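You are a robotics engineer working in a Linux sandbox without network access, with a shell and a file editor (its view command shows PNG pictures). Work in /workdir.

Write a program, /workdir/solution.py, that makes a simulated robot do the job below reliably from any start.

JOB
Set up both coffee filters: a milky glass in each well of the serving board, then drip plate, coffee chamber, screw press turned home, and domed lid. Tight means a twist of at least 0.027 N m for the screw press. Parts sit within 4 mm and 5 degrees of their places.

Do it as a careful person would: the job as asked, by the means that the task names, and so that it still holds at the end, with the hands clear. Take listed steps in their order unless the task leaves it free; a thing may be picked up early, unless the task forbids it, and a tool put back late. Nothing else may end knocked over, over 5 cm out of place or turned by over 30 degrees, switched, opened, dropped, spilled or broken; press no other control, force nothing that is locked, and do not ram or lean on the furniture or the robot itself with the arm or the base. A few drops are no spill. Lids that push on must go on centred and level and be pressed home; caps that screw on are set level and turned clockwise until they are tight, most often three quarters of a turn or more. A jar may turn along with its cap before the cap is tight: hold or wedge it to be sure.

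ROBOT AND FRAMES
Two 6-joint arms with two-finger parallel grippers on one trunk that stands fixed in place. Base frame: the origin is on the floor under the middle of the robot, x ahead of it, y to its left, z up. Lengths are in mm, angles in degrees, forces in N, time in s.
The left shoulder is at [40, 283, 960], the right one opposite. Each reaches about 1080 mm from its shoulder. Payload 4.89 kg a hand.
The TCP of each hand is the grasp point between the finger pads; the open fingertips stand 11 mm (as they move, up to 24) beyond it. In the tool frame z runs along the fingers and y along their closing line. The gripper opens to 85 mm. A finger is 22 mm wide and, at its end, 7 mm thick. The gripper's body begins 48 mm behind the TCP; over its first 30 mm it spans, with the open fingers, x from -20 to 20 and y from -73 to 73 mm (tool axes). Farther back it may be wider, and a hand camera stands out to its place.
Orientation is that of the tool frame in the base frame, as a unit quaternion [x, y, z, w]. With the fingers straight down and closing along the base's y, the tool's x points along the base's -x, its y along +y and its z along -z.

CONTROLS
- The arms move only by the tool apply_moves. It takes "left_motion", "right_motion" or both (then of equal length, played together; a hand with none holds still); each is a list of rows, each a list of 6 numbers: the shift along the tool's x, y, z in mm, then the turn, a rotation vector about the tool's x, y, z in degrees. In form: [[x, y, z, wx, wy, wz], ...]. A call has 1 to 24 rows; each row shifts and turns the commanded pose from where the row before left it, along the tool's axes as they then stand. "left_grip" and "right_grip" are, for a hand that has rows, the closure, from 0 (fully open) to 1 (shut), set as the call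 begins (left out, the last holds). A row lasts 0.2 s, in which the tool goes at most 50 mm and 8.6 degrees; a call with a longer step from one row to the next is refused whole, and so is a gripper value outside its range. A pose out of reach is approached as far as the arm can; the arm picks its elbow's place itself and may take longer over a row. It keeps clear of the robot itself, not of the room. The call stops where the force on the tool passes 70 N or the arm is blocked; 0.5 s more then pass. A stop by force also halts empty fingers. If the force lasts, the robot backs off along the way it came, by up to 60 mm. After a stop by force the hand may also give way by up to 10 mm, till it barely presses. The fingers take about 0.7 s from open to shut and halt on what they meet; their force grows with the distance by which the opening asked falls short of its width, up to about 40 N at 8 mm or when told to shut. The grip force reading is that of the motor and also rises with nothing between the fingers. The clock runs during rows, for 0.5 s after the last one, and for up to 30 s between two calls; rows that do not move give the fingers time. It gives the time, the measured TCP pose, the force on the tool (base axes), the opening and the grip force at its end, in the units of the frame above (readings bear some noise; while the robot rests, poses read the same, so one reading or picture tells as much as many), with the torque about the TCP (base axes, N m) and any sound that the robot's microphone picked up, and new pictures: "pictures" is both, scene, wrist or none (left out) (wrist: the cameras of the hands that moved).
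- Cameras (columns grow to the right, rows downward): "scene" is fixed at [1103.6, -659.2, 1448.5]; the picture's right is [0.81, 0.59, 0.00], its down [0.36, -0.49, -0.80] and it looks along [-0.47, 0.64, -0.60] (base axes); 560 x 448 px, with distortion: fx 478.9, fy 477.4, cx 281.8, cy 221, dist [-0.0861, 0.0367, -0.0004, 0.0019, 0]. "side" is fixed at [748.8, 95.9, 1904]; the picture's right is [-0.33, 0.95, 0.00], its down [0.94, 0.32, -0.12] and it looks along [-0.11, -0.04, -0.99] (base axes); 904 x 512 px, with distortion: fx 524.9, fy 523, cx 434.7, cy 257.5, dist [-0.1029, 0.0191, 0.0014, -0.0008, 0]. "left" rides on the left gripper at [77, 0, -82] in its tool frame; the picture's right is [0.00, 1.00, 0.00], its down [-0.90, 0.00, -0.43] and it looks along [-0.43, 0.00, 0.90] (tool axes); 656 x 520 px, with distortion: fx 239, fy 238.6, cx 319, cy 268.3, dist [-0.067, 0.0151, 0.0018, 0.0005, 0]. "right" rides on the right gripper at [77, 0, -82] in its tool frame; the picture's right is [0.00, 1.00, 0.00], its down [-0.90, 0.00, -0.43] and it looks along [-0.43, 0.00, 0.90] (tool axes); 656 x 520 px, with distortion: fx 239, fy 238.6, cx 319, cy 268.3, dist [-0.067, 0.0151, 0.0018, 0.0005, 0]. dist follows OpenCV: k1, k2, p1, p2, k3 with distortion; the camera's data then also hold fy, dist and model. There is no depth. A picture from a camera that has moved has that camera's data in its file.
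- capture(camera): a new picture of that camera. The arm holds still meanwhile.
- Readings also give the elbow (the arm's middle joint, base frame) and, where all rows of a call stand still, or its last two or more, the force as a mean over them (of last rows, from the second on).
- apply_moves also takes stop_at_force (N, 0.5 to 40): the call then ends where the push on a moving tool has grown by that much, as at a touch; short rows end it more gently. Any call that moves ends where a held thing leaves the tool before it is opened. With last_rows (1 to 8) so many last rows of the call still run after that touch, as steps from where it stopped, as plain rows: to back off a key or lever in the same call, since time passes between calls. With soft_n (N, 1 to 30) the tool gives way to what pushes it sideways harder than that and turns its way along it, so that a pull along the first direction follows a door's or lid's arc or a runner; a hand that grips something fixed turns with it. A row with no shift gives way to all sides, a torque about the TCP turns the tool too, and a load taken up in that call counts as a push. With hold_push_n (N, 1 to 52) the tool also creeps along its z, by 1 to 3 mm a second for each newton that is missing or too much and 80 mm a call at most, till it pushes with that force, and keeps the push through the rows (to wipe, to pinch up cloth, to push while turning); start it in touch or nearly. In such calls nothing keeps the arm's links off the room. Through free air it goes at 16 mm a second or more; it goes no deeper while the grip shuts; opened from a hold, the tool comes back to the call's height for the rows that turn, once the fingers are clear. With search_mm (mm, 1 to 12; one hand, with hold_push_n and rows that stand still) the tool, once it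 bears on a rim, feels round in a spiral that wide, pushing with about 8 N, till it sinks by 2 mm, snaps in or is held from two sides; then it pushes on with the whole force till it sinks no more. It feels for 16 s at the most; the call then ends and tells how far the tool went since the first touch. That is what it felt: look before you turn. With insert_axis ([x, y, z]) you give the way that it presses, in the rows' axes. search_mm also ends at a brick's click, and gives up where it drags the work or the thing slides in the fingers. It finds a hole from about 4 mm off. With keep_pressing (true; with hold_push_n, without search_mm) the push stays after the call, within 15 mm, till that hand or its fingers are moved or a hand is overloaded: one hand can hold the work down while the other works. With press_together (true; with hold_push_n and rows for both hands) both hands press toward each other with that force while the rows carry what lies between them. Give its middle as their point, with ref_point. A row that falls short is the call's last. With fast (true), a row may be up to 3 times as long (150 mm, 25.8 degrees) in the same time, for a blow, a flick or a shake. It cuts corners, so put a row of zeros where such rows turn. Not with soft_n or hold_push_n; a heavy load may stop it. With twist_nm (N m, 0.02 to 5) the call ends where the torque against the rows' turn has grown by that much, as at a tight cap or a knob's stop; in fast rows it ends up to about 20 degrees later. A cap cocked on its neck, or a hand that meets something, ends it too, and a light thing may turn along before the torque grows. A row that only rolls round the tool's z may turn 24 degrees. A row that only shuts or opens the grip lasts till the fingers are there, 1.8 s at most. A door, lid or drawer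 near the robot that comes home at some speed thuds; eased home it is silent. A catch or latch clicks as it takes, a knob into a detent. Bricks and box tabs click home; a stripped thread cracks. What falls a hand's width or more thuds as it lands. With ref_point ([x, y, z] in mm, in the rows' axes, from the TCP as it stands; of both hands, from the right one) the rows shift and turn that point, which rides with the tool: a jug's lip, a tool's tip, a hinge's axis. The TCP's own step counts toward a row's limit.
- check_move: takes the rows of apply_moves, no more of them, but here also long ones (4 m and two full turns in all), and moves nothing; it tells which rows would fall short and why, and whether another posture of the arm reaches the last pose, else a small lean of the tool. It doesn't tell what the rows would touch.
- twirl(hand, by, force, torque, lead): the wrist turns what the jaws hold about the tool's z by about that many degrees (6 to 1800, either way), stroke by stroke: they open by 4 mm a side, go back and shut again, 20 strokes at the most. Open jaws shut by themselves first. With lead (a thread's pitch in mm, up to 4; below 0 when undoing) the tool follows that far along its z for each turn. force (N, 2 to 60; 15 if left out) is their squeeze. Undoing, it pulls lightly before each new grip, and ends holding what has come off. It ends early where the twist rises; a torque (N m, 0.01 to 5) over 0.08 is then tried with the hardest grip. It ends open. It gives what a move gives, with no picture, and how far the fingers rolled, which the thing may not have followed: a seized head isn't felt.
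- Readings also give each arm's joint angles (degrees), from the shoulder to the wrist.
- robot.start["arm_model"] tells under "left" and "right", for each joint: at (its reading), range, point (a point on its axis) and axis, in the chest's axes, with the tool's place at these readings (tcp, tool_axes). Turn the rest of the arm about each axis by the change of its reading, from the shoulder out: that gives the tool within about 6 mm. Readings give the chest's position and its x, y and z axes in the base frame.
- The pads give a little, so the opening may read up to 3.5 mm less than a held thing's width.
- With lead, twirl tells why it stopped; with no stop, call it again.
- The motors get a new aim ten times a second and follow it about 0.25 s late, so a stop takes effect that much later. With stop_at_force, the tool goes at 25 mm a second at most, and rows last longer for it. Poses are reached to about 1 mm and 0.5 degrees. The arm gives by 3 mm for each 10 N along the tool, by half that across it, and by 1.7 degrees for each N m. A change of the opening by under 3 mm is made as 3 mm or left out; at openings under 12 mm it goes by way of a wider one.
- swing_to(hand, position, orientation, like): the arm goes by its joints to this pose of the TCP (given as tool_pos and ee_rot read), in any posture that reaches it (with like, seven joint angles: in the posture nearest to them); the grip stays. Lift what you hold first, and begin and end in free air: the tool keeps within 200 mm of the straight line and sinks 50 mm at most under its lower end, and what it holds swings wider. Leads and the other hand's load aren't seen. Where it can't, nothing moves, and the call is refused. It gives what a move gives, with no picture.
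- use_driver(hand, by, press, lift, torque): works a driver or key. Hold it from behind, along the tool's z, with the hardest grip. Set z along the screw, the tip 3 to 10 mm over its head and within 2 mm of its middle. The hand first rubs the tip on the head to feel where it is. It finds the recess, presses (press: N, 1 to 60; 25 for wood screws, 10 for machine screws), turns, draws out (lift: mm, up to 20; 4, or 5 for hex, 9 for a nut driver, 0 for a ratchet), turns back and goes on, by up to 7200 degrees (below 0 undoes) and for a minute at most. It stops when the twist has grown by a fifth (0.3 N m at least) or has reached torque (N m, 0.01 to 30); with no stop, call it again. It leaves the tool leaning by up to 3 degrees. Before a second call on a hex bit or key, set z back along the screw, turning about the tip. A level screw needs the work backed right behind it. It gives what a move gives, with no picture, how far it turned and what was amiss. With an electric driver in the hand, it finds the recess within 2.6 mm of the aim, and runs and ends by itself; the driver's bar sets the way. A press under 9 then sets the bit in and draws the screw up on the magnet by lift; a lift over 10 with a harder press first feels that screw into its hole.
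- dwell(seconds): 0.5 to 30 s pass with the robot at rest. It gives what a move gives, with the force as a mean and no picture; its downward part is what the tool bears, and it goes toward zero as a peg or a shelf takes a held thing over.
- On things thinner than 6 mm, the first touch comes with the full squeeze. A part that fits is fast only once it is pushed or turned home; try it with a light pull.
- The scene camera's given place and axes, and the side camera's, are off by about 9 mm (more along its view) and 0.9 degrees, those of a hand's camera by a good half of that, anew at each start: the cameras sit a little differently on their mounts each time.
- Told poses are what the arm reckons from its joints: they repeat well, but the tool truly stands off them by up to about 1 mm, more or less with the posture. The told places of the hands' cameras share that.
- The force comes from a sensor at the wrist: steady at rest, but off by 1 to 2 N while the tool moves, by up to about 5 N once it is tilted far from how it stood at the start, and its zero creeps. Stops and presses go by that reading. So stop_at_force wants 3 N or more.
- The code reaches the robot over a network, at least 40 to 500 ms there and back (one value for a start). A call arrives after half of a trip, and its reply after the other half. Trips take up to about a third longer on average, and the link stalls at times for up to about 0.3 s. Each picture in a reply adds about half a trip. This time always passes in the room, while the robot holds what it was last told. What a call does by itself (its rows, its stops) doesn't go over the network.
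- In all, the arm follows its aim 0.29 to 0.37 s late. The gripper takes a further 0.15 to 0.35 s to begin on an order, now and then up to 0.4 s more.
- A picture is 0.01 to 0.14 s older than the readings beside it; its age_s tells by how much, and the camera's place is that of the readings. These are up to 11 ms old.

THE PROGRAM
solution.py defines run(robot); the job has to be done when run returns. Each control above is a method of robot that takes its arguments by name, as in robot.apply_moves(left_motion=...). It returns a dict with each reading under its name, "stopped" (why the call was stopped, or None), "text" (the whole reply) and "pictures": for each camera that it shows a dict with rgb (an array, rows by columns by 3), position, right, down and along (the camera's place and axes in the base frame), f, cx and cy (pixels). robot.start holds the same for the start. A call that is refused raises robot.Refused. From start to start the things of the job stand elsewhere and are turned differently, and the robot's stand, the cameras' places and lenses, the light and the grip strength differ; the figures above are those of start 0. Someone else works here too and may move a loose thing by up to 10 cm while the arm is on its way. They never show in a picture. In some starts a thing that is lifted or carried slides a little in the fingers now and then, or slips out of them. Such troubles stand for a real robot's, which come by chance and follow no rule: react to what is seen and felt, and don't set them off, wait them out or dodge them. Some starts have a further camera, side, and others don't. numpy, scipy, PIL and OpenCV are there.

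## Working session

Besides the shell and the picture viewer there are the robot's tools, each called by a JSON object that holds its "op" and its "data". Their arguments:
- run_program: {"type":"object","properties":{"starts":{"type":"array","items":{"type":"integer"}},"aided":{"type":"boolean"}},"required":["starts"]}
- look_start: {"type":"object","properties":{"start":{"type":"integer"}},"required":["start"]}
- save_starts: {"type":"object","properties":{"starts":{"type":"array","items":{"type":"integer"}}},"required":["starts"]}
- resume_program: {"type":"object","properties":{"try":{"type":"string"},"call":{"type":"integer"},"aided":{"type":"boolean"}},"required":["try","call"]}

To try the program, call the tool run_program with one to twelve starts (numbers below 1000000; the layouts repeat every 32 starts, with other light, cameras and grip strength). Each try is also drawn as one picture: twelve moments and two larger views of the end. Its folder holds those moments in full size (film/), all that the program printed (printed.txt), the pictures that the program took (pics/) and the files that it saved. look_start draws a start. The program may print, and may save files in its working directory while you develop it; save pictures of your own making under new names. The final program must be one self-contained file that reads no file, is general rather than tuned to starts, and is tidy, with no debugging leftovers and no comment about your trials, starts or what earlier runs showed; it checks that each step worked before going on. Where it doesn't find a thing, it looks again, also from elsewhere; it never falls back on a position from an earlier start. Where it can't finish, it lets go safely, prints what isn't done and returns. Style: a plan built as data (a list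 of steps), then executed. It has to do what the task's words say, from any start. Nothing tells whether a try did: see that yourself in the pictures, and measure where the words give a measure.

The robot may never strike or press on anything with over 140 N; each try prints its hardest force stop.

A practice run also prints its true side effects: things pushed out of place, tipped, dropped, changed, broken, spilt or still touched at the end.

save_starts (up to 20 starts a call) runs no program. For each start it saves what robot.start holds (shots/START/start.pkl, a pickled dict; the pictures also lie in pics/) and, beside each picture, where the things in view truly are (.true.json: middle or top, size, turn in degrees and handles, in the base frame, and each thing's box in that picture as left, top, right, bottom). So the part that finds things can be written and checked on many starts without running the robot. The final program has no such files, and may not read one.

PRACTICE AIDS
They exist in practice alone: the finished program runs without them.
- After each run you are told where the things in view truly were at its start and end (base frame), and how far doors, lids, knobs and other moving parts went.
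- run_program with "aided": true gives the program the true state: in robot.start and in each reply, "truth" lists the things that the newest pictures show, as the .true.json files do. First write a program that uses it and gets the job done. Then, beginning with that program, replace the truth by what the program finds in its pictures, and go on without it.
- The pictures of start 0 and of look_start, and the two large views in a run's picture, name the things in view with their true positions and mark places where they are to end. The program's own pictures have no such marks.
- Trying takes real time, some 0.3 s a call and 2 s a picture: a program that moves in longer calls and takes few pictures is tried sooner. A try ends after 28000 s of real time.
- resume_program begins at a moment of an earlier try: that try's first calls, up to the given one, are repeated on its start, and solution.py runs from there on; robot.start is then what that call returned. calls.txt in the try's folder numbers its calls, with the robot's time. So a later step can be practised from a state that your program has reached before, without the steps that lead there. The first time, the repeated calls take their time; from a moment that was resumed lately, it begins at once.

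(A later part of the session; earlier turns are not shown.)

```bash
cd /workdir && cat src/b_view.py src/c_find.py
```

```text
# ---------------------------------------------------------------- pictures

CAMERA_SLACK = np.array([5, 5, 5, 0.5, 0.5, 0.5])


class View:
    """A picture and its camera. The error is how the camera sits off its told place and axes."""

    def __init__(self, picture, error):
        self.rgb = np.asarray(picture["rgb"])
        self.told_place = np.array(picture["position"], float)
        self.told_axes = orthonormal(np.array([picture["right"], picture["down"], picture["along"]], float).T)
        self.focal = np.array([picture["f"], picture.get("fy", picture["f"])])
        self.centre = np.array([picture["cx"], picture["cy"]])
        self.distortion = np.array(picture.get("dist", np.zeros(5)), float)
        self.error = error
        self.smooth = cv2.GaussianBlur(self.rgb.astype(np.float32), (0, 0), 0.7)
        self.clear = np.pad(np.ones(np.subtract(self.rgb.shape[:2], 8), np.float32), 4)
        self.hand = None

    def frame(self, error=None):
        error = self.error if error is None else error
        turn = Rotation.from_rotvec(error[3:], degrees=True).as_matrix()
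        return self.told_place + self.told_axes @ error[:3], self.told_axes @ turn

    def distort(self, flat):
        k1, k2, p1, p2, k3 = self.distortion
        x, y = flat[..., 0], flat[..., 1]
        square = np.minimum(x * x + y * y, 4.0)
        radial = 1 + square * (k1 + square * (k2 + square * k3))
        return np.stack([x * radial + 2 * p1 * x * y + p2 * (square + 2 * x * x),
                         y * radial + p1 * (square + 2 * y * y) + 2 * p2 * x * y], -1)

    def project(self, points, error=None):
        place, axes = self.frame(error)
        local = (points - place) @ axes
        return self.distort(local[..., :2] / np.maximum(local[..., 2:], 1.0)) * self.focal + self.centre

    def rays(self, pixels):
        seen = flat = (np.asarray(pixels, float) - self.centre) / self.focal
        for _ in range(8):
            flat = flat + seen - self.distort(flat)
        rays = np.concatenate([flat, np.ones_like(flat[..., :1])], -1) @ self.frame()[1].T
        return rays / np.linalg.norm(rays, axis=-1, keepdims=True)

    def on_level(self, pixels, height):
        """Where the rays of pixels meet a level plane."""
        place, rays = self.frame()[0], self.rays(pixels)
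        return place + rays * ((height - place[2]) / np.minimum(rays[..., 2], -1e-3))[..., None]

    def cover(self, balls):
        """Marks what is hidden behind balls that ride on the hand."""
        place, axes = self.hand
        centres = place + balls[:, :3] @ axes.T - self.frame()[0]
        ahead = centres @ self.frame()[1][:, 2] > balls[:, 3] + 10
        rows, columns = self.clear.shape
        rays = self.rays(np.stack(np.meshgrid(np.arange(1.5, columns, 4), np.arange(1.5, rows, 4)), -1))
        for side in (ahead & (balls[:, 1] >= 0), ahead & (balls[:, 1] <= 0)):
            hidden = rays @ centres[side].T > np.sqrt(np.sum(centres[side] ** 2, 1) - (balls[side, 3] + 1.5) ** 2)
            hidden = cv2.morphologyEx(hidden.any(-1).astype(np.uint8), cv2.MORPH_CLOSE, np.ones((7, 7), np.uint8))
            self.clear *= cv2.resize(1 - hidden.astype(np.float32), (columns, rows))

    def edges(self, points, tangents, sense, reach):
        """Looks up to reach pixels across a predicted contour for its edge.

        The sense is 1 or -1 for a step that is brighter outside or inside, 0 for any step and 2 for a
        bright line. Returns the edge's pixels, the contour's normals and a weight for each.
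        """
        pixels = self.project(points)
        along = self.project(points + 0.1 * tangents) - pixels
        normals = along[:, ::-1] * [-1, 1] / (np.linalg.norm(along, axis=1, keepdims=True) + 1e-9)
        offsets = np.arange(-reach - 1, reach + 1.01, 0.125)
        profiles = sample(self.smooth, pixels[:, None] + offsets[:, None] * normals[:, None], cv2.INTER_CUBIC)
        if sense == 2:
            strength = np.mean(2 * profiles[:, 8:-8] - profiles[:, 16:] - profiles[:, :-16], -1)
        else:
            slope = profiles[:, 12:-4] - profiles[:, 4:-12]
            strength = sense * slope.mean(-1) if sense else np.sqrt(np.mean(slope ** 2, -1))
        offsets = offsets[8:-8]
        best = np.argmax(strength * (1 - 0.3 * (offsets / reach) ** 2), axis=1)
        peak = np.maximum(strength[np.arange(len(best)), best], 0)
        weights = peak ** 2 / (peak ** 2 + 36) * (abs(offsets[best]) < reach - 0.1) * self.shows(points)
        return pixels + offsets[best, None] * normals, normals, weights

    def shows(self, points):
        return sample(self.clear, self.project(points)[None])[0] > 0.9

    def cues(self):
        """Per pixel: the direction and clarity of edges, and how milky, dark or black it is."""
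        across, down = (cv2.Sobel(self.smooth, cv2.CV_32F, *order, scale=1 / 8) for order in ((1, 0), (0, 1)))
        tensor = np.stack([np.mean(a * b, -1) for a, b in ((across, across), (across, down), (down, down))], -1)
        tensor = cv2.GaussianBlur(tensor, (0, 0), 0.9)
        energy = tensor[..., 0] + tensor[..., 2]
        usual = np.median(self.smooth[self.clear > 0.9], axis=0)
        red, green, blue = np.moveaxis(np.log((self.smooth + 4) / (usual + 4)), -1, 0)
        creamy = ramp(green - blue, 0.11, 0.1) * ramp(-abs(red - green), -0.12, 0.1) * ramp(green, -0.5, 0.3)
        return {"ring": tensor / (energy + 3 * np.median(energy) + 1)[..., None],
                "milk": np.maximum(creamy, ramp(green, 0.25, 0.25)),
                "dark": ramp(-green, 0.4, 0.5), "black": ramp(-green, 0.9, 0.6)}


def ramp(value, middle, width):
    return np.clip(0.5 + (value - middle) / width, 0, 1)


def sample(image, pixels, interpolation=cv2.INTER_LINEAR):
    return cv2.remap(image, np.clip(pixels, -9, 9999).astype(np.float32), None, interpolation)


def ring(radius, height, count=48):
    """Points and tangents of a level circle, counter-clockwise."""
    angles = np.arange(count) * 2 * np.pi / count
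    outward = np.stack([np.cos(angles), np.sin(angles), 0 * angles], -1)
    return radius * outward + height * UP, np.cross(UP, outward)


# ---------------------------------------------------------------- finding the board

def board_corners(board):
    """The corners of a board given as x, y, the height of the counter and its turn; the upper four first."""
    along = np.array([np.cos(np.radians(board[3])), np.sin(np.radians(board[3])), 0])
    return np.array([board[:3] + a * BOARD_LENGTH / 2 * along + b * BOARD_WIDTH / 2 * np.cross(UP, along) + z * UP
                     for z in (BOARD_HEIGHT, 0) for a, b in ((1, 1), (-1, 1), (-1, -1), (1, -1))])


def wood_patches(view):
    """The outlines of the red-brown patches in a picture."""
    red, green, blue = np.moveaxis(np.log(cv2.GaussianBlur(view.rgb.astype(np.float32), (0, 0), 0.8) + 6), -1, 0)
    warm, yellow = red - green - np.median(red - green), green - blue - np.median(green - blue)
    wood = (warm > 0.17) & (warm < 0.9) & (yellow > -0.15) & (yellow < 0.45)
    wood = cv2.morphologyEx(wood.astype(np.uint8), cv2.MORPH_OPEN, np.ones((3, 3), np.uint8))
    outlines, _ = cv2.findContours(wood, cv2.RETR_EXTERNAL, cv2.CHAIN_APPROX_NONE)
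    return [outline[:, 0].astype(float) for outline in outlines if cv2.contourArea(outline) > 250]


def overlap(outline, corners):
    """How well an outline fills the hull of some pixels: intersection over union."""
    hulls = [cv2.convexHull(points.astype(np.float32)) for points in (outline, corners)]
    shared = cv2.intersectConvexConvex(*hulls)[0]
    areas = [cv2.contourArea(hull) for hull in hulls]
    return shared / (sum(areas) - shared + 1) * cv2.contourArea(outline.astype(np.float32)) / areas[0]


def board_guesses(views, shoulders):
    """Places where red-brown patches have the board's shape and size, the likeliest first."""
    patches = [wood_patches(view) for view in views]
    angles = np.radians(np.arange(0, 360, 15))
    sides = np.array([np.cos(angles), np.sin(angles)])

    def matches(board):
        for view, outlines in zip(views, patches):
            corners = view.project(board_corners(board))
            fits = [overlap(outline, corners) for outline in outlines]
            if fits and max(fits) > 0.3:
                yield max(fits), view, outlines[int(np.argmax(fits))]

    guesses = []
    for view, outlines in zip(views, patches):
        for outline in outlines:
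            flat = view.on_level(outline, view.told_place[2] - 500)[:, :2]
            middle, size, turn = cv2.minAreaRect(flat.astype(np.float32))
            if not 1.5 < max(size) / (min(size) + 1) < 3:
                continue
            scale = 1.04 * BOARD_LENGTH / max(size)
            board = np.r_[view.told_place + scale * np.r_[middle - view.told_place[:2], -500] - BOARD_HEIGHT * UP,
                          turn + 90 * (size[0] < size[1])]
            for _ in range(3):
                seen = [(v, np.max(o @ sides, axis=0) + 0.5) for _, v, o in matches(board)]
                if seen:
                    board = least_squares(lambda b: np.concatenate(
                        [np.max(v.project(board_corners(b)) @ sides, axis=0) - reach for v, reach in seen]),
                        board, loss="soft_l1", max_nfev=15).x
            guesses.append((sum(max(0, fit - 0.6) for fit, _, _ in matches(board)), board))
    guesses.sort(key=lambda guess: -guess[0])
    return [board for fit, board in guesses
            if fit > 0.1 and np.min(np.linalg.norm(shoulders - board[:3], axis=1)) < 1100]


def wells_of(board):
    along = np.array([np.cos(np.radians(board[3])), np.sin(np.radians(board[3])), 0])
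    return np.array([board[:3] + side * WELL_SPACING / 2 * along for side in (-1, 1)])


def board_contour(board):
    """Points and tangents along the rims of the wells and the upper edges of the board."""
    rim, tangents = ring(WELL.radius, BOARD_HEIGHT)
    contours = [(well + rim, tangents) for well in wells_of(board)]
    corners = board_corners(board)[:4]
    for start, end in zip(corners, np.roll(corners, -1, axis=0)):
        points = start + np.linspace(0.06, 0.94, 24)[:, None] * (end - start)
        contours.append((points, np.tile((end - start) / np.linalg.norm(end - start), (24, 1))))
    return tuple(np.vstack(part) for part in zip(*contours))


def fit_board(views, board, error=None):
    """Fits the board to its edges; given the views' shared camera error, fits that too, in place.

    Returns the board and the share of its visible contour that lies on an edge.
    """
    def misses(guess, found):
        points, trial = board_contour(guess[:4])[0], None if error is None else guess[4:]
        return np.concatenate([np.sum((view.project(points, trial) - pixels) * normals, 1) * weights
                               for view, (pixels, normals, weights) in zip(views, found)])

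    def residuals(guess, found):
        return np.r_[misses(guess, found), 0.3 * guess[4:] / CAMERA_SLACK[:len(guess) - 4]]

    guess = np.r_[board, [] if error is None else error]
    for reach in (9, 7, 5, 3, 2, 1.5, 1.5):
        found = [view.edges(*board_contour(guess[:4]), 0, reach) for view in views]
        guess = least_squares(residuals, guess, args=(found,), loss="cauchy", f_scale=reach / 5, max_nfev=12).x
        if error is not None:
            error[:] = guess[4:]
    weights = np.concatenate([weights for _, _, weights in found])
    visible = sum(view.shows(board_contour(guess[:4])[0]).sum() for view in views)
    return guess[:4], np.sum((abs(misses(guess, found)) < 0.6 * weights) & (weights > 0.3)) / max(visible, 50)


# ---------------------------------------------------------------- finding the parts

MARKS = {  # what shows of each kind: the sort of mark, its radius, its height and its weight
    WELL: (("ring", 28.5, 17, 3), ("ring", 28.5, 8, 1)),
    GLASS: (("ring", 29.2, 83.4, 2), ("ring", 24.6, 25.2, 1), ("milk", 20, 25.2, 2)),
    PLATE: (("ring", 38, 19, 1), ("ring", 33, 14, 1), ("ring", 30, 9, 1)),
    CHAMBER: (("ring", 28.8, 60, 1), ("black", 24, 60, 1)),
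    PRESS: (("ring", 25, 2, 2), ("ring", 8.3, 45, 1), ("ring", 8.3, 34, 1), ("dark", 6, 39, 1)),
    LID: (("ring", 33.5, 6, 2), ("ring", 8.5, 35, 1), ("ring", 8.5, 26, 1), ("dark", 6, 30, 1)),
}

USUAL_LIKENESS = {GLASS: 0.75, PLATE: 0.75, CHAMBER: 0.88, PRESS: 0.6, LID: 0.6}
LEAST_SUPPORT = 0.44
ON_LEVEL = np.diag([20.0, 20, 0, 0, 0, 0])[:2]
NEARLY_LEVEL = np.diag([20.0, 20, 2, 2, 2, 0])[:5]
ASKEW = np.diag([20.0, 20, 5, 8, 8, 0])[:5]
ANY_WAY = np.diag([20.0, 20, 10, 10, 10, 10])


def level_cue(view, grid, sort):
    """A cue at the points of a level grid, and which points are in view. Edges come as doubled angles."""
    pixels = view.project(grid).astype(np.float32)
    clear, cue = sample(view.clear, pixels), sample(view.cues[sort], pixels)
    if sort != "ring":
        return cue * clear, clear
    by_x, by_y = np.gradient(pixels, axis=(0, 1))
    form = lambda a, b: (cue[..., 0] * a[..., 0] * b[..., 0] + cue[..., 2] * a[..., 1] * b[..., 1]
                         + cue[..., 1] * (a[..., 0] * b[..., 1] + a[..., 1] * b[..., 0]))
    xx, xy, yy = form(by_x, by_x), form(by_x, by_y), form(by_y, by_y)
    return (xx - yy + 2j * xy) * (clear * (cue[..., 0] + cue[..., 2]) / (xx + yy + 1e-6)), clear


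def pooled_cue(views, grid, sort):
    """A cue summed over the views, and the sum of their weights; steep views weigh more."""
    total, weight = np.zeros(grid.shape[:2], np.complex64), np.zeros(grid.shape[:2], np.float32)
    for view in views:
        away = view.frame()[0] - grid
        steep = np.maximum(0, away[..., 2] / np.linalg.norm(away, axis=-1) - 0.35) / 0.65
        inside = np.nonzero(steep)
        if inside[0].size > 100:
            window = tuple(slice(max(0, index.min() - 1), index.max() + 2) for index in inside)
            cue, clear = level_cue(view, grid[window], sort)
            total[window] += steep[window] * cue
            weight[window] += steep[window] * clear
    return total, weight


def mark_map(cue, step, sort, radius):
    """How well a ring or a disc shows in a pooled cue, with its middle at each point of the grid."""
    total, weight = cue
    span = np.arange(-np.ceil(radius / step) - 2, np.ceil(radius / step) + 3) * step
    spots = span[:, None] + 1j * span
    kernel = np.exp(-((abs(spots) - radius) / step) ** 2) if sort == "ring" else 1.0 * (abs(spots) < radius)
    spread = lambda image, weights: cv2.filter2D(image, -1, weights / kernel.sum(), borderType=cv2.BORDER_CONSTANT)
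    doubled = kernel * np.exp(2j * np.angle(spots) * (sort == "ring"))
    shown = spread(total.real.copy(), doubled.real) + spread(total.imag.copy(), doubled.imag)
    return shown / np.maximum(spread(weight, kernel), 0.3)


def peaks(scores, least, size):
    return zip(*np.nonzero((scores > least) & (scores == maximum_filter(scores, size))))


def level_grid(low, high, height, step):
    x, y = np.meshgrid(*(np.arange(a, b, step) for a, b in zip(low, high)), indexing="ij")
    return np.stack([x, y, 0 * x + height], -1)


def dome(radius, shoulder, top):
    angles = np.radians(np.arange(0, 80, 5))
    return [(radius, 0), *zip(radius * np.cos(angles), shoulder + (top - shoulder) * np.sin(angles))]


CONTOURS = {  # the outlines of each kind: a profile of radii and heights, and the sense of its edge
    WELL: (([(28.5, 17)], 0),),
    GLASS: (([(29.3, 83.5)], 2), ([(24.6, 25.5)], -1)),
    PLATE: (([(37.3, 19)], 1), ([(33, 14)], -1)),
    CHAMBER: (([(28.3, 60)], 1),),
    PRESS: (([(25.1, 3)], 0), ([(8, 32), (8, 45.7)], 1)),
    LID: ((dome(32.8, 3, 24.7), 0), ([(8.3, 26), (8.2, 35.8)], 1)),
}


BODIES = {  # the outlines of each kind that show when it has fallen over
    GLASS: (([(29.3, 83.5)], 2), ([(23.7, 9), (24.6, 25.5)], -1), ([(26, 0), (30.5, 85)], 0)),
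    PLATE: CONTOURS[PLATE],
    CHAMBER: (([(28.3, 60)], 0), ([(26.8, 0), (28.8, 2), (30.1, 60)], 0)),
    PRESS: (([(25, 0), (25, 3)], 0), CONTOURS[PRESS][1]),
    LID: CONTOURS[LID],
}
UNDERSIDES = {  # and those that show when it is upside down
    PLATE: (([(37.2, 4.5)], 0), ([(24.6, 0)], 0)),
    CHAMBER: (([(26.5, 0)], 0), BODIES[CHAMBER][1]),
    LID: (([(31.5, 1.5)], 0), ([(25, 15)], 0)),
}
PATCHES = {GLASS: ("milk", 18), PRESS: ("dark", 39), LID: ("dark", 31)}    # what shows at a height on the axis


def upside_down(kind, up):
    return kind in UNDERSIDES and up[2] < -0.42


def outlines(kind, up):
    if kind is CHAMBER and abs(up[2]) < 0.4:
        return BODIES[kind][1:]
    return UNDERSIDES[kind] if upside_down(kind, up) else BODIES[kind]


def body_points(kind):
    return np.vstack([surface(profile) for profile, _ in BODIES[kind] + UNDERSIDES.get(kind, ())])


def surface(profile):
    """Points all round a body with a profile of radii and heights."""
    radii, heights = np.array(profile, float).T
    return (radii[:, None, None] * ring(1.0, 0.0, 60)[0] + heights[:, None, None] * UP).reshape(-1, 3)


def silhouette(profile, eye):
    """Points and tangents of the outline of a round body, counter-clockwise as seen from a place in its own frame."""
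    points = surface(profile)
    local = (points - eye) @ axes_along(eye - points.mean(0))
    flat = local[:, :2] / -local[:, 2:]
    hull = cv2.convexHull(flat.astype(np.float32) * 1000, returnPoints=False)[:, 0]
    hull = np.r_[hull, hull[0]]
    way = np.r_[0, np.cumsum(np.linalg.norm(np.diff(flat[hull], axis=0), axis=1))]
    count = 24 if points[:, 0].max() < 15 else 60
    along = lambda shares: np.stack([np.interp(shares / count * way[-1], way, column) for column in points[hull].T], -1)
    tangents = np.diff(along(np.arange(count + 1)), axis=0)
    return along(np.arange(count) + 0.5), tangents / np.linalg.norm(tangents, axis=1, keepdims=True)


def axes_along(up):
    """Axes, as columns, whose third lies along a direction."""
    tilt, turn = np.arctan2(np.hypot(*up[:2]), up[2]), np.arctan2(up[1], up[0])
    return Rotation.from_rotvec([-tilt * np.sin(turn), tilt * np.cos(turn), 0]).as_matrix()


def fit_part(views, contours, foot, axes=np.eye(3), freedoms=ON_LEVEL, reaches=(3, 2, 1.5, 1.5)):
    """Fits a part to its edges. Each freedom is a shift and a turn about its foot, of a size that is to be expected.

    Returns its foot, its axes, and the share of its visible outlines that lies on an edge.
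    """
    def moved(amounts):
        change = amounts @ freedoms
        return foot + change[:3], Rotation.from_rotvec(change[3:], degrees=True).as_matrix() @ axes

    def misses(amounts):
        place, frame = moved(amounts)
        return np.concatenate([np.sum((view.project(place + points @ frame.T) - pixels) * normals, 1) * weights
                               for view, points, pixels, normals, weights in found])

    guess, unit = np.zeros(len(freedoms)), np.eye(len(freedoms))
    for reach in reaches:
        found, visible, (place, frame) = [], 0, moved(guess)
        for view, (profile, sense) in itertools.product(views, contours):
            points, tangents = silhouette(profile, (view.frame()[0] - place) @ frame)
            found.append((view, points, *view.edges(place + points @ frame.T, tangents @ frame.T, sense, reach)))
            visible += view.shows(place + points @ frame.T).sum()
        for _ in range(3):
            miss = misses(guess)
            trust = 1 / np.sqrt(1 + (miss / (reach / 4)) ** 2)
            slopes = np.stack([misses(guess + 0.01 * step) - miss for step in unit], 1) / 0.01
            guess = guess - np.linalg.lstsq(np.vstack([slopes * trust[:, None], unit]), np.r_[miss * trust, guess], None)[0]
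    weights = np.concatenate([entry[-1] for entry in found])
    on_edge = (abs(misses(guess)) < 0.7 * weights) & (weights > 0.15)
    return *moved(guess), on_edge.sum() / max(visible, 25)


def likeness(views, grid, marks):
    """How much the pictures look as if a thing with these marks had its foot at each point of a grid."""
    step, total = grid[1, 0, 0] - grid[0, 0, 0], 0
    for sort, radius, height, weight in marks:
        shown = mark_map(pooled_cue(views, grid + height * UP, sort), step, sort, radius)
        total = total + weight * np.log(np.maximum(shown, 0.01))
    return np.exp(total / sum(mark[3] for mark in marks))


def find_parts(views, low, high, level):
    """The parts that stand on a level within a rectangle, the clearest first."""
    grid, candidates, found = level_grid(low - 45, high + 45, level, 1.5), [], []
    for kind in KINDS:
        scores = likeness(views, grid, MARKS[kind]) / USUAL_LIKENESS[kind]
        candidates += [(scores[index], Part(kind, grid[index])) for index in peaks(scores, 0.56, 21)]
    for _, part in sorted(candidates, key=lambda entry: -entry[0]):
        inside = np.all((low < part.foot[:2]) & (part.foot[:2] < high))
        if inside and all(gap_between(part, other) > -12 for other in found):
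            part.foot, _, support = fit_part(views, CONTOURS[part.kind], part.foot)
            if support > LEAST_SUPPORT:
                found.append(part)
    return found


def find_again(views, kind, foot, reach=8.0):
    """The foot of a part that is expected within reach of a place, or None if it does not show there."""
    grid = level_grid(foot[:2] - reach - 45, foot[:2] + reach + 45, foot[2], 1.0)
    scores = likeness(views, grid, [mark for mark in MARKS[kind] if mark[0] == "ring"])
    scores[np.linalg.norm(grid - foot, axis=-1) > reach] = 0
    foot, _, support = fit_part(views, CONTOURS[kind], grid[np.unravel_index(scores.argmax(), scores.shape)])
    return foot if scores.max() > 0.38 and support > min(LEAST_SUPPORT, 1.15 - scores.max()) else None


def find_askew(view, part):
    """The foot and the axis of a part that may stand askew near its place, or None if it does not show there."""
    fits = [fit_part([view], CONTOURS[part.kind], part.foot + shift, axes_along(part.up), ASKEW, (8, 5, 3, 2, 1.5))
            for shift in (0, *ring(6, 2, 6)[0])]
    foot, axes, support = max(fits, key=lambda fit: fit[2])
    return (foot, axes[:, 2]) if support > 0.65 else None


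def resting_poses(kind, level):
    """The axes of a part tilted every way, and the height of its foot when it rests so on a level."""
    body = body_points(kind)
    for tilt in np.radians([*range(0, kind.max_tilt, 11), *(range(147, 181, 11) if kind in UNDERSIDES else ())]):
        for turn in np.linspace(0, 2 * np.pi, int(30 * np.sin(tilt)) + 1, endpoint=False):
            axes = axes_along(np.array([np.sin(tilt) * np.cos(turn), np.sin(tilt) * np.sin(turn), np.cos(tilt)]))
            yield axes, level - np.min(body @ axes[2])


def fallen_scores(view, kind, poses, grid, margin):
    """How well each outline and patch of a part shows in each pose, with its middle at every other inner grid point."""
    step, layers = grid[1, 0, 0] - grid[0, 0, 0], grid + np.arange(0, 125, 3.0)[:, None, None, None] * UP
    sort, patch_height = PATCHES.get(kind, ("dark", None))
    edges, patches = (np.array([level_cue(view, layer, name)[0] for layer in layers]) for name in ("ring", sort))
    edges = [maximum_filter(np.float32((edges * np.exp(-2j * np.pi * turn / 8)).real), (1, 3, 3)) for turn in range(8)]
    eye, centre = view.frame()[0], grid[len(grid) // 2, grid.shape[1] // 2]

    def sheet(volume, point):
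        i, j, k = np.round((point - centre) / [step, step, 3]).astype(int)
        return volume[k, margin + i:i - margin:2, margin + j:j - margin:2]

    for axes, height in poses:
        foot = np.r_[centre[:2] - kind.height / 2 * axes[:2, 2], height]
        patch_shows = patch_height and not upside_down(kind, axes[:, 2])
        sheets = [0.1 + sheet(patches, foot + patch_height * axes[:, 2])] if patch_shows else []
        for profile, _ in outlines(kind, axes[:, 2]):
            points, tangents = (item[::2] @ axes.T for item in silhouette(profile, (eye - foot) @ axes))
            rays = foot + points - eye
            level = tangents - rays * tangents[:, 2:] / rays[:, 2:]
            turns = np.round(np.arctan2(level[:, 0], -level[:, 1]) / np.pi * 8).astype(int) % 8
            sheets.append(sum(sheet(edges[turn], foot + point) for turn, point in zip(turns, points)) / len(points))
        yield np.array(sheets, np.float32)


def fit_any_way(views, part):
    """A part as it best fits some views, and how well it shows in them."""
    contours = outlines(part.kind, part.up)
    foot, axes, support = fit_part(views, contours, part.foot, axes_along(part.up), ANY_WAY, (6, 4, 3, 2, 1.5))
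    return Part(part.kind, foot, axes[:, 2]), support


def fallen_guesses(views, world, sought, middle, reach):
    """Rough poses in which a part may rest within reach of a place, on the counter or on the board.

    The outlines are those that it would show at the place itself, so the likeliest spots are gone over again.
    """
    kind, margin = sought.kind, 30
    on_counter = list(resting_poses(kind, world.top))
    poses = on_counter + [(axes, height + BOARD_HEIGHT) for axes, height in on_counter]
    grid = level_grid(middle[:2] - reach - 2 * margin, middle[:2] + reach + 2 * margin, world.top, 2.0)
    middles, totals = grid[margin:-margin:2, margin:-margin:2, :2], [0] * len(poses)
    if room_around(middles, world.board()).min() > kind.radius:
        poses = on_counter
    for view in views:
        totals = [total + sheets for total, sheets in zip(totals, fallen_scores(view, kind, poses, grid, margin))]
    scores = np.array([np.mean(np.log(np.maximum(total / len(views), 0.01)), axis=0) for total in totals])
    scores[len(on_counter):, room_around(middles, world.board()) > kind.radius] = -9
    scores[:, room_around(middles, world.things([sought])) < -15] = -9
    best = scores.max(0)
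    for i, j in sorted(peaks(best, -9, 15), key=lambda index: -best[index])[:2 * (reach > 50)]:
        yield from itertools.islice(fallen_guesses(views, world, sought, middles[i, j], 20), 12)
    for i, j in sorted(peaks(best, -9, 3), key=lambda index: -best[index]):
        for axes, height in (poses[number] for number in np.argsort(-scores[:, i, j])[:4]):
            yield Part(kind, np.r_[middles[i, j] - kind.height / 2 * axes[:2, 2], height], axes[:, 2])


def could_rest(part, world, sought):
    """Whether a pose has a part neither sunk into the counter nor floating over it and over what stands there."""
    (x, y, radius, _), obstacles = part.bounds(), world.obstacles([sought])
    beneath = obstacles[np.linalg.norm(obstacles[:, :2] - [x, y], axis=1) < obstacles[:, 2] + radius]
    lowest = part.foot[2] + np.min(body_points(part.kind) @ axes_along(part.up)[2])
    return world.top - 6 < lowest < beneath[:, 3].max(initial=world.top) + 6


def find_fallen(views, world, sought, guesses):
    """Up to three distinct poses in which a part may rest, that the guesses lead to; the clearest first."""
    def possible(part, found=()):
        return could_rest(part, world, sought) and all(
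            np.linalg.norm(part.middle() - other.middle()) > (35 if other.kind is part.kind else 15)
            for other in (*world.parts([sought]), *found))

    def clearest(parts, count):
        fits = [fit_any_way(views, part) for part in itertools.islice(filter(possible, parts), count)]
        return sorted(fits, key=lambda fit: -fit[1])

    found = []
    for part, support in clearest((part for part, _ in clearest(guesses, 60)), 12):
        if support > LEAST_SUPPORT and possible(part, found):
            found.append(part)
    return found[:3]


def open_end_up(view, chamber):
    """A chamber with its axis pointing to its open end, which is dark within."""
    near_end = chamber.up * np.sign((view.frame()[0] - chamber.middle()) @ chamber.up)
    spots = chamber.middle() + ring(12, CHAMBER.height / 2, 12)[0] @ axes_along(near_end).T
    up = near_end if sample(view.cues["dark"], view.project(spots)[None]).mean() > 0.6 else -near_end
    return Part(CHAMBER, chamber.middle() - CHAMBER.height / 2 * up, up)


def press_height(view, chamber):
    """How high the foot of a press stands above that of its chamber: where its knob shows on the chamber's axis."""
    eye, knob = view.frame()[0], CONTOURS[PRESS][1:]
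    fits = [fit_part([view], knob, chamber + height * UP) for height in np.arange(HOME_RISE, 50, 4.5)]
    seen = max(fits, key=lambda fit: fit[2])[0] + PRESS.hold * UP - eye
    share = seen[:2] @ (chamber - eye)[:2] / (seen[:2] @ seen[:2])
    return eye[2] + share * seen[2] - PRESS.hold - chamber[2]


def gap_between(one, other):
    return np.linalg.norm((one.foot - other.foot)[:2]) - one.kind.radius - other.kind.radius


def find_rims(views, low, high, top, taken):
    """Level rims of any size, as rows of x, y, radius and top: the bowls, dishes and glasses on the counter."""
    step, radii, candidates, rims = 3.0, np.arange(27, 100, 3), [], []
    grid = level_grid(low, high, top, step)
    for height in range(15, 150, 5):
        total, weight = pooled_cue(views, grid + height * UP, "ring")
        maps = np.array([mark_map((total, weight + 0.3), step, "ring", radius) for radius in radii])
        candidates += [(maps[:, i, j].max(), *grid[i, j, :2], radii[maps[:, i, j].argmax()], top + height)
                       for i, j in peaks(maps.max(0), 0.3, 9)]
    for _, x, y, radius, height in sorted(candidates, reverse=True):
        if all(np.hypot(x - other[0], y - other[1]) > radius + other[2] - 15 for other in (*rims, *taken)):
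            patch = level_grid(np.array([x, y]) - radius - 9, np.array([x, y]) + radius + 10, height, step)
            middle = slice(len(patch) // 2 - 1, len(patch) // 2 + 2)
            scores = [mark_map(pooled_cue([view], patch, "ring"), step, "ring", radius)[middle, middle].max() for view in views]
            if sorted(scores)[-2] > 0.35:
                rims.append((x, y, radius + 2, height + 5))
    return np.reshape(rims, (-1, 4))
```

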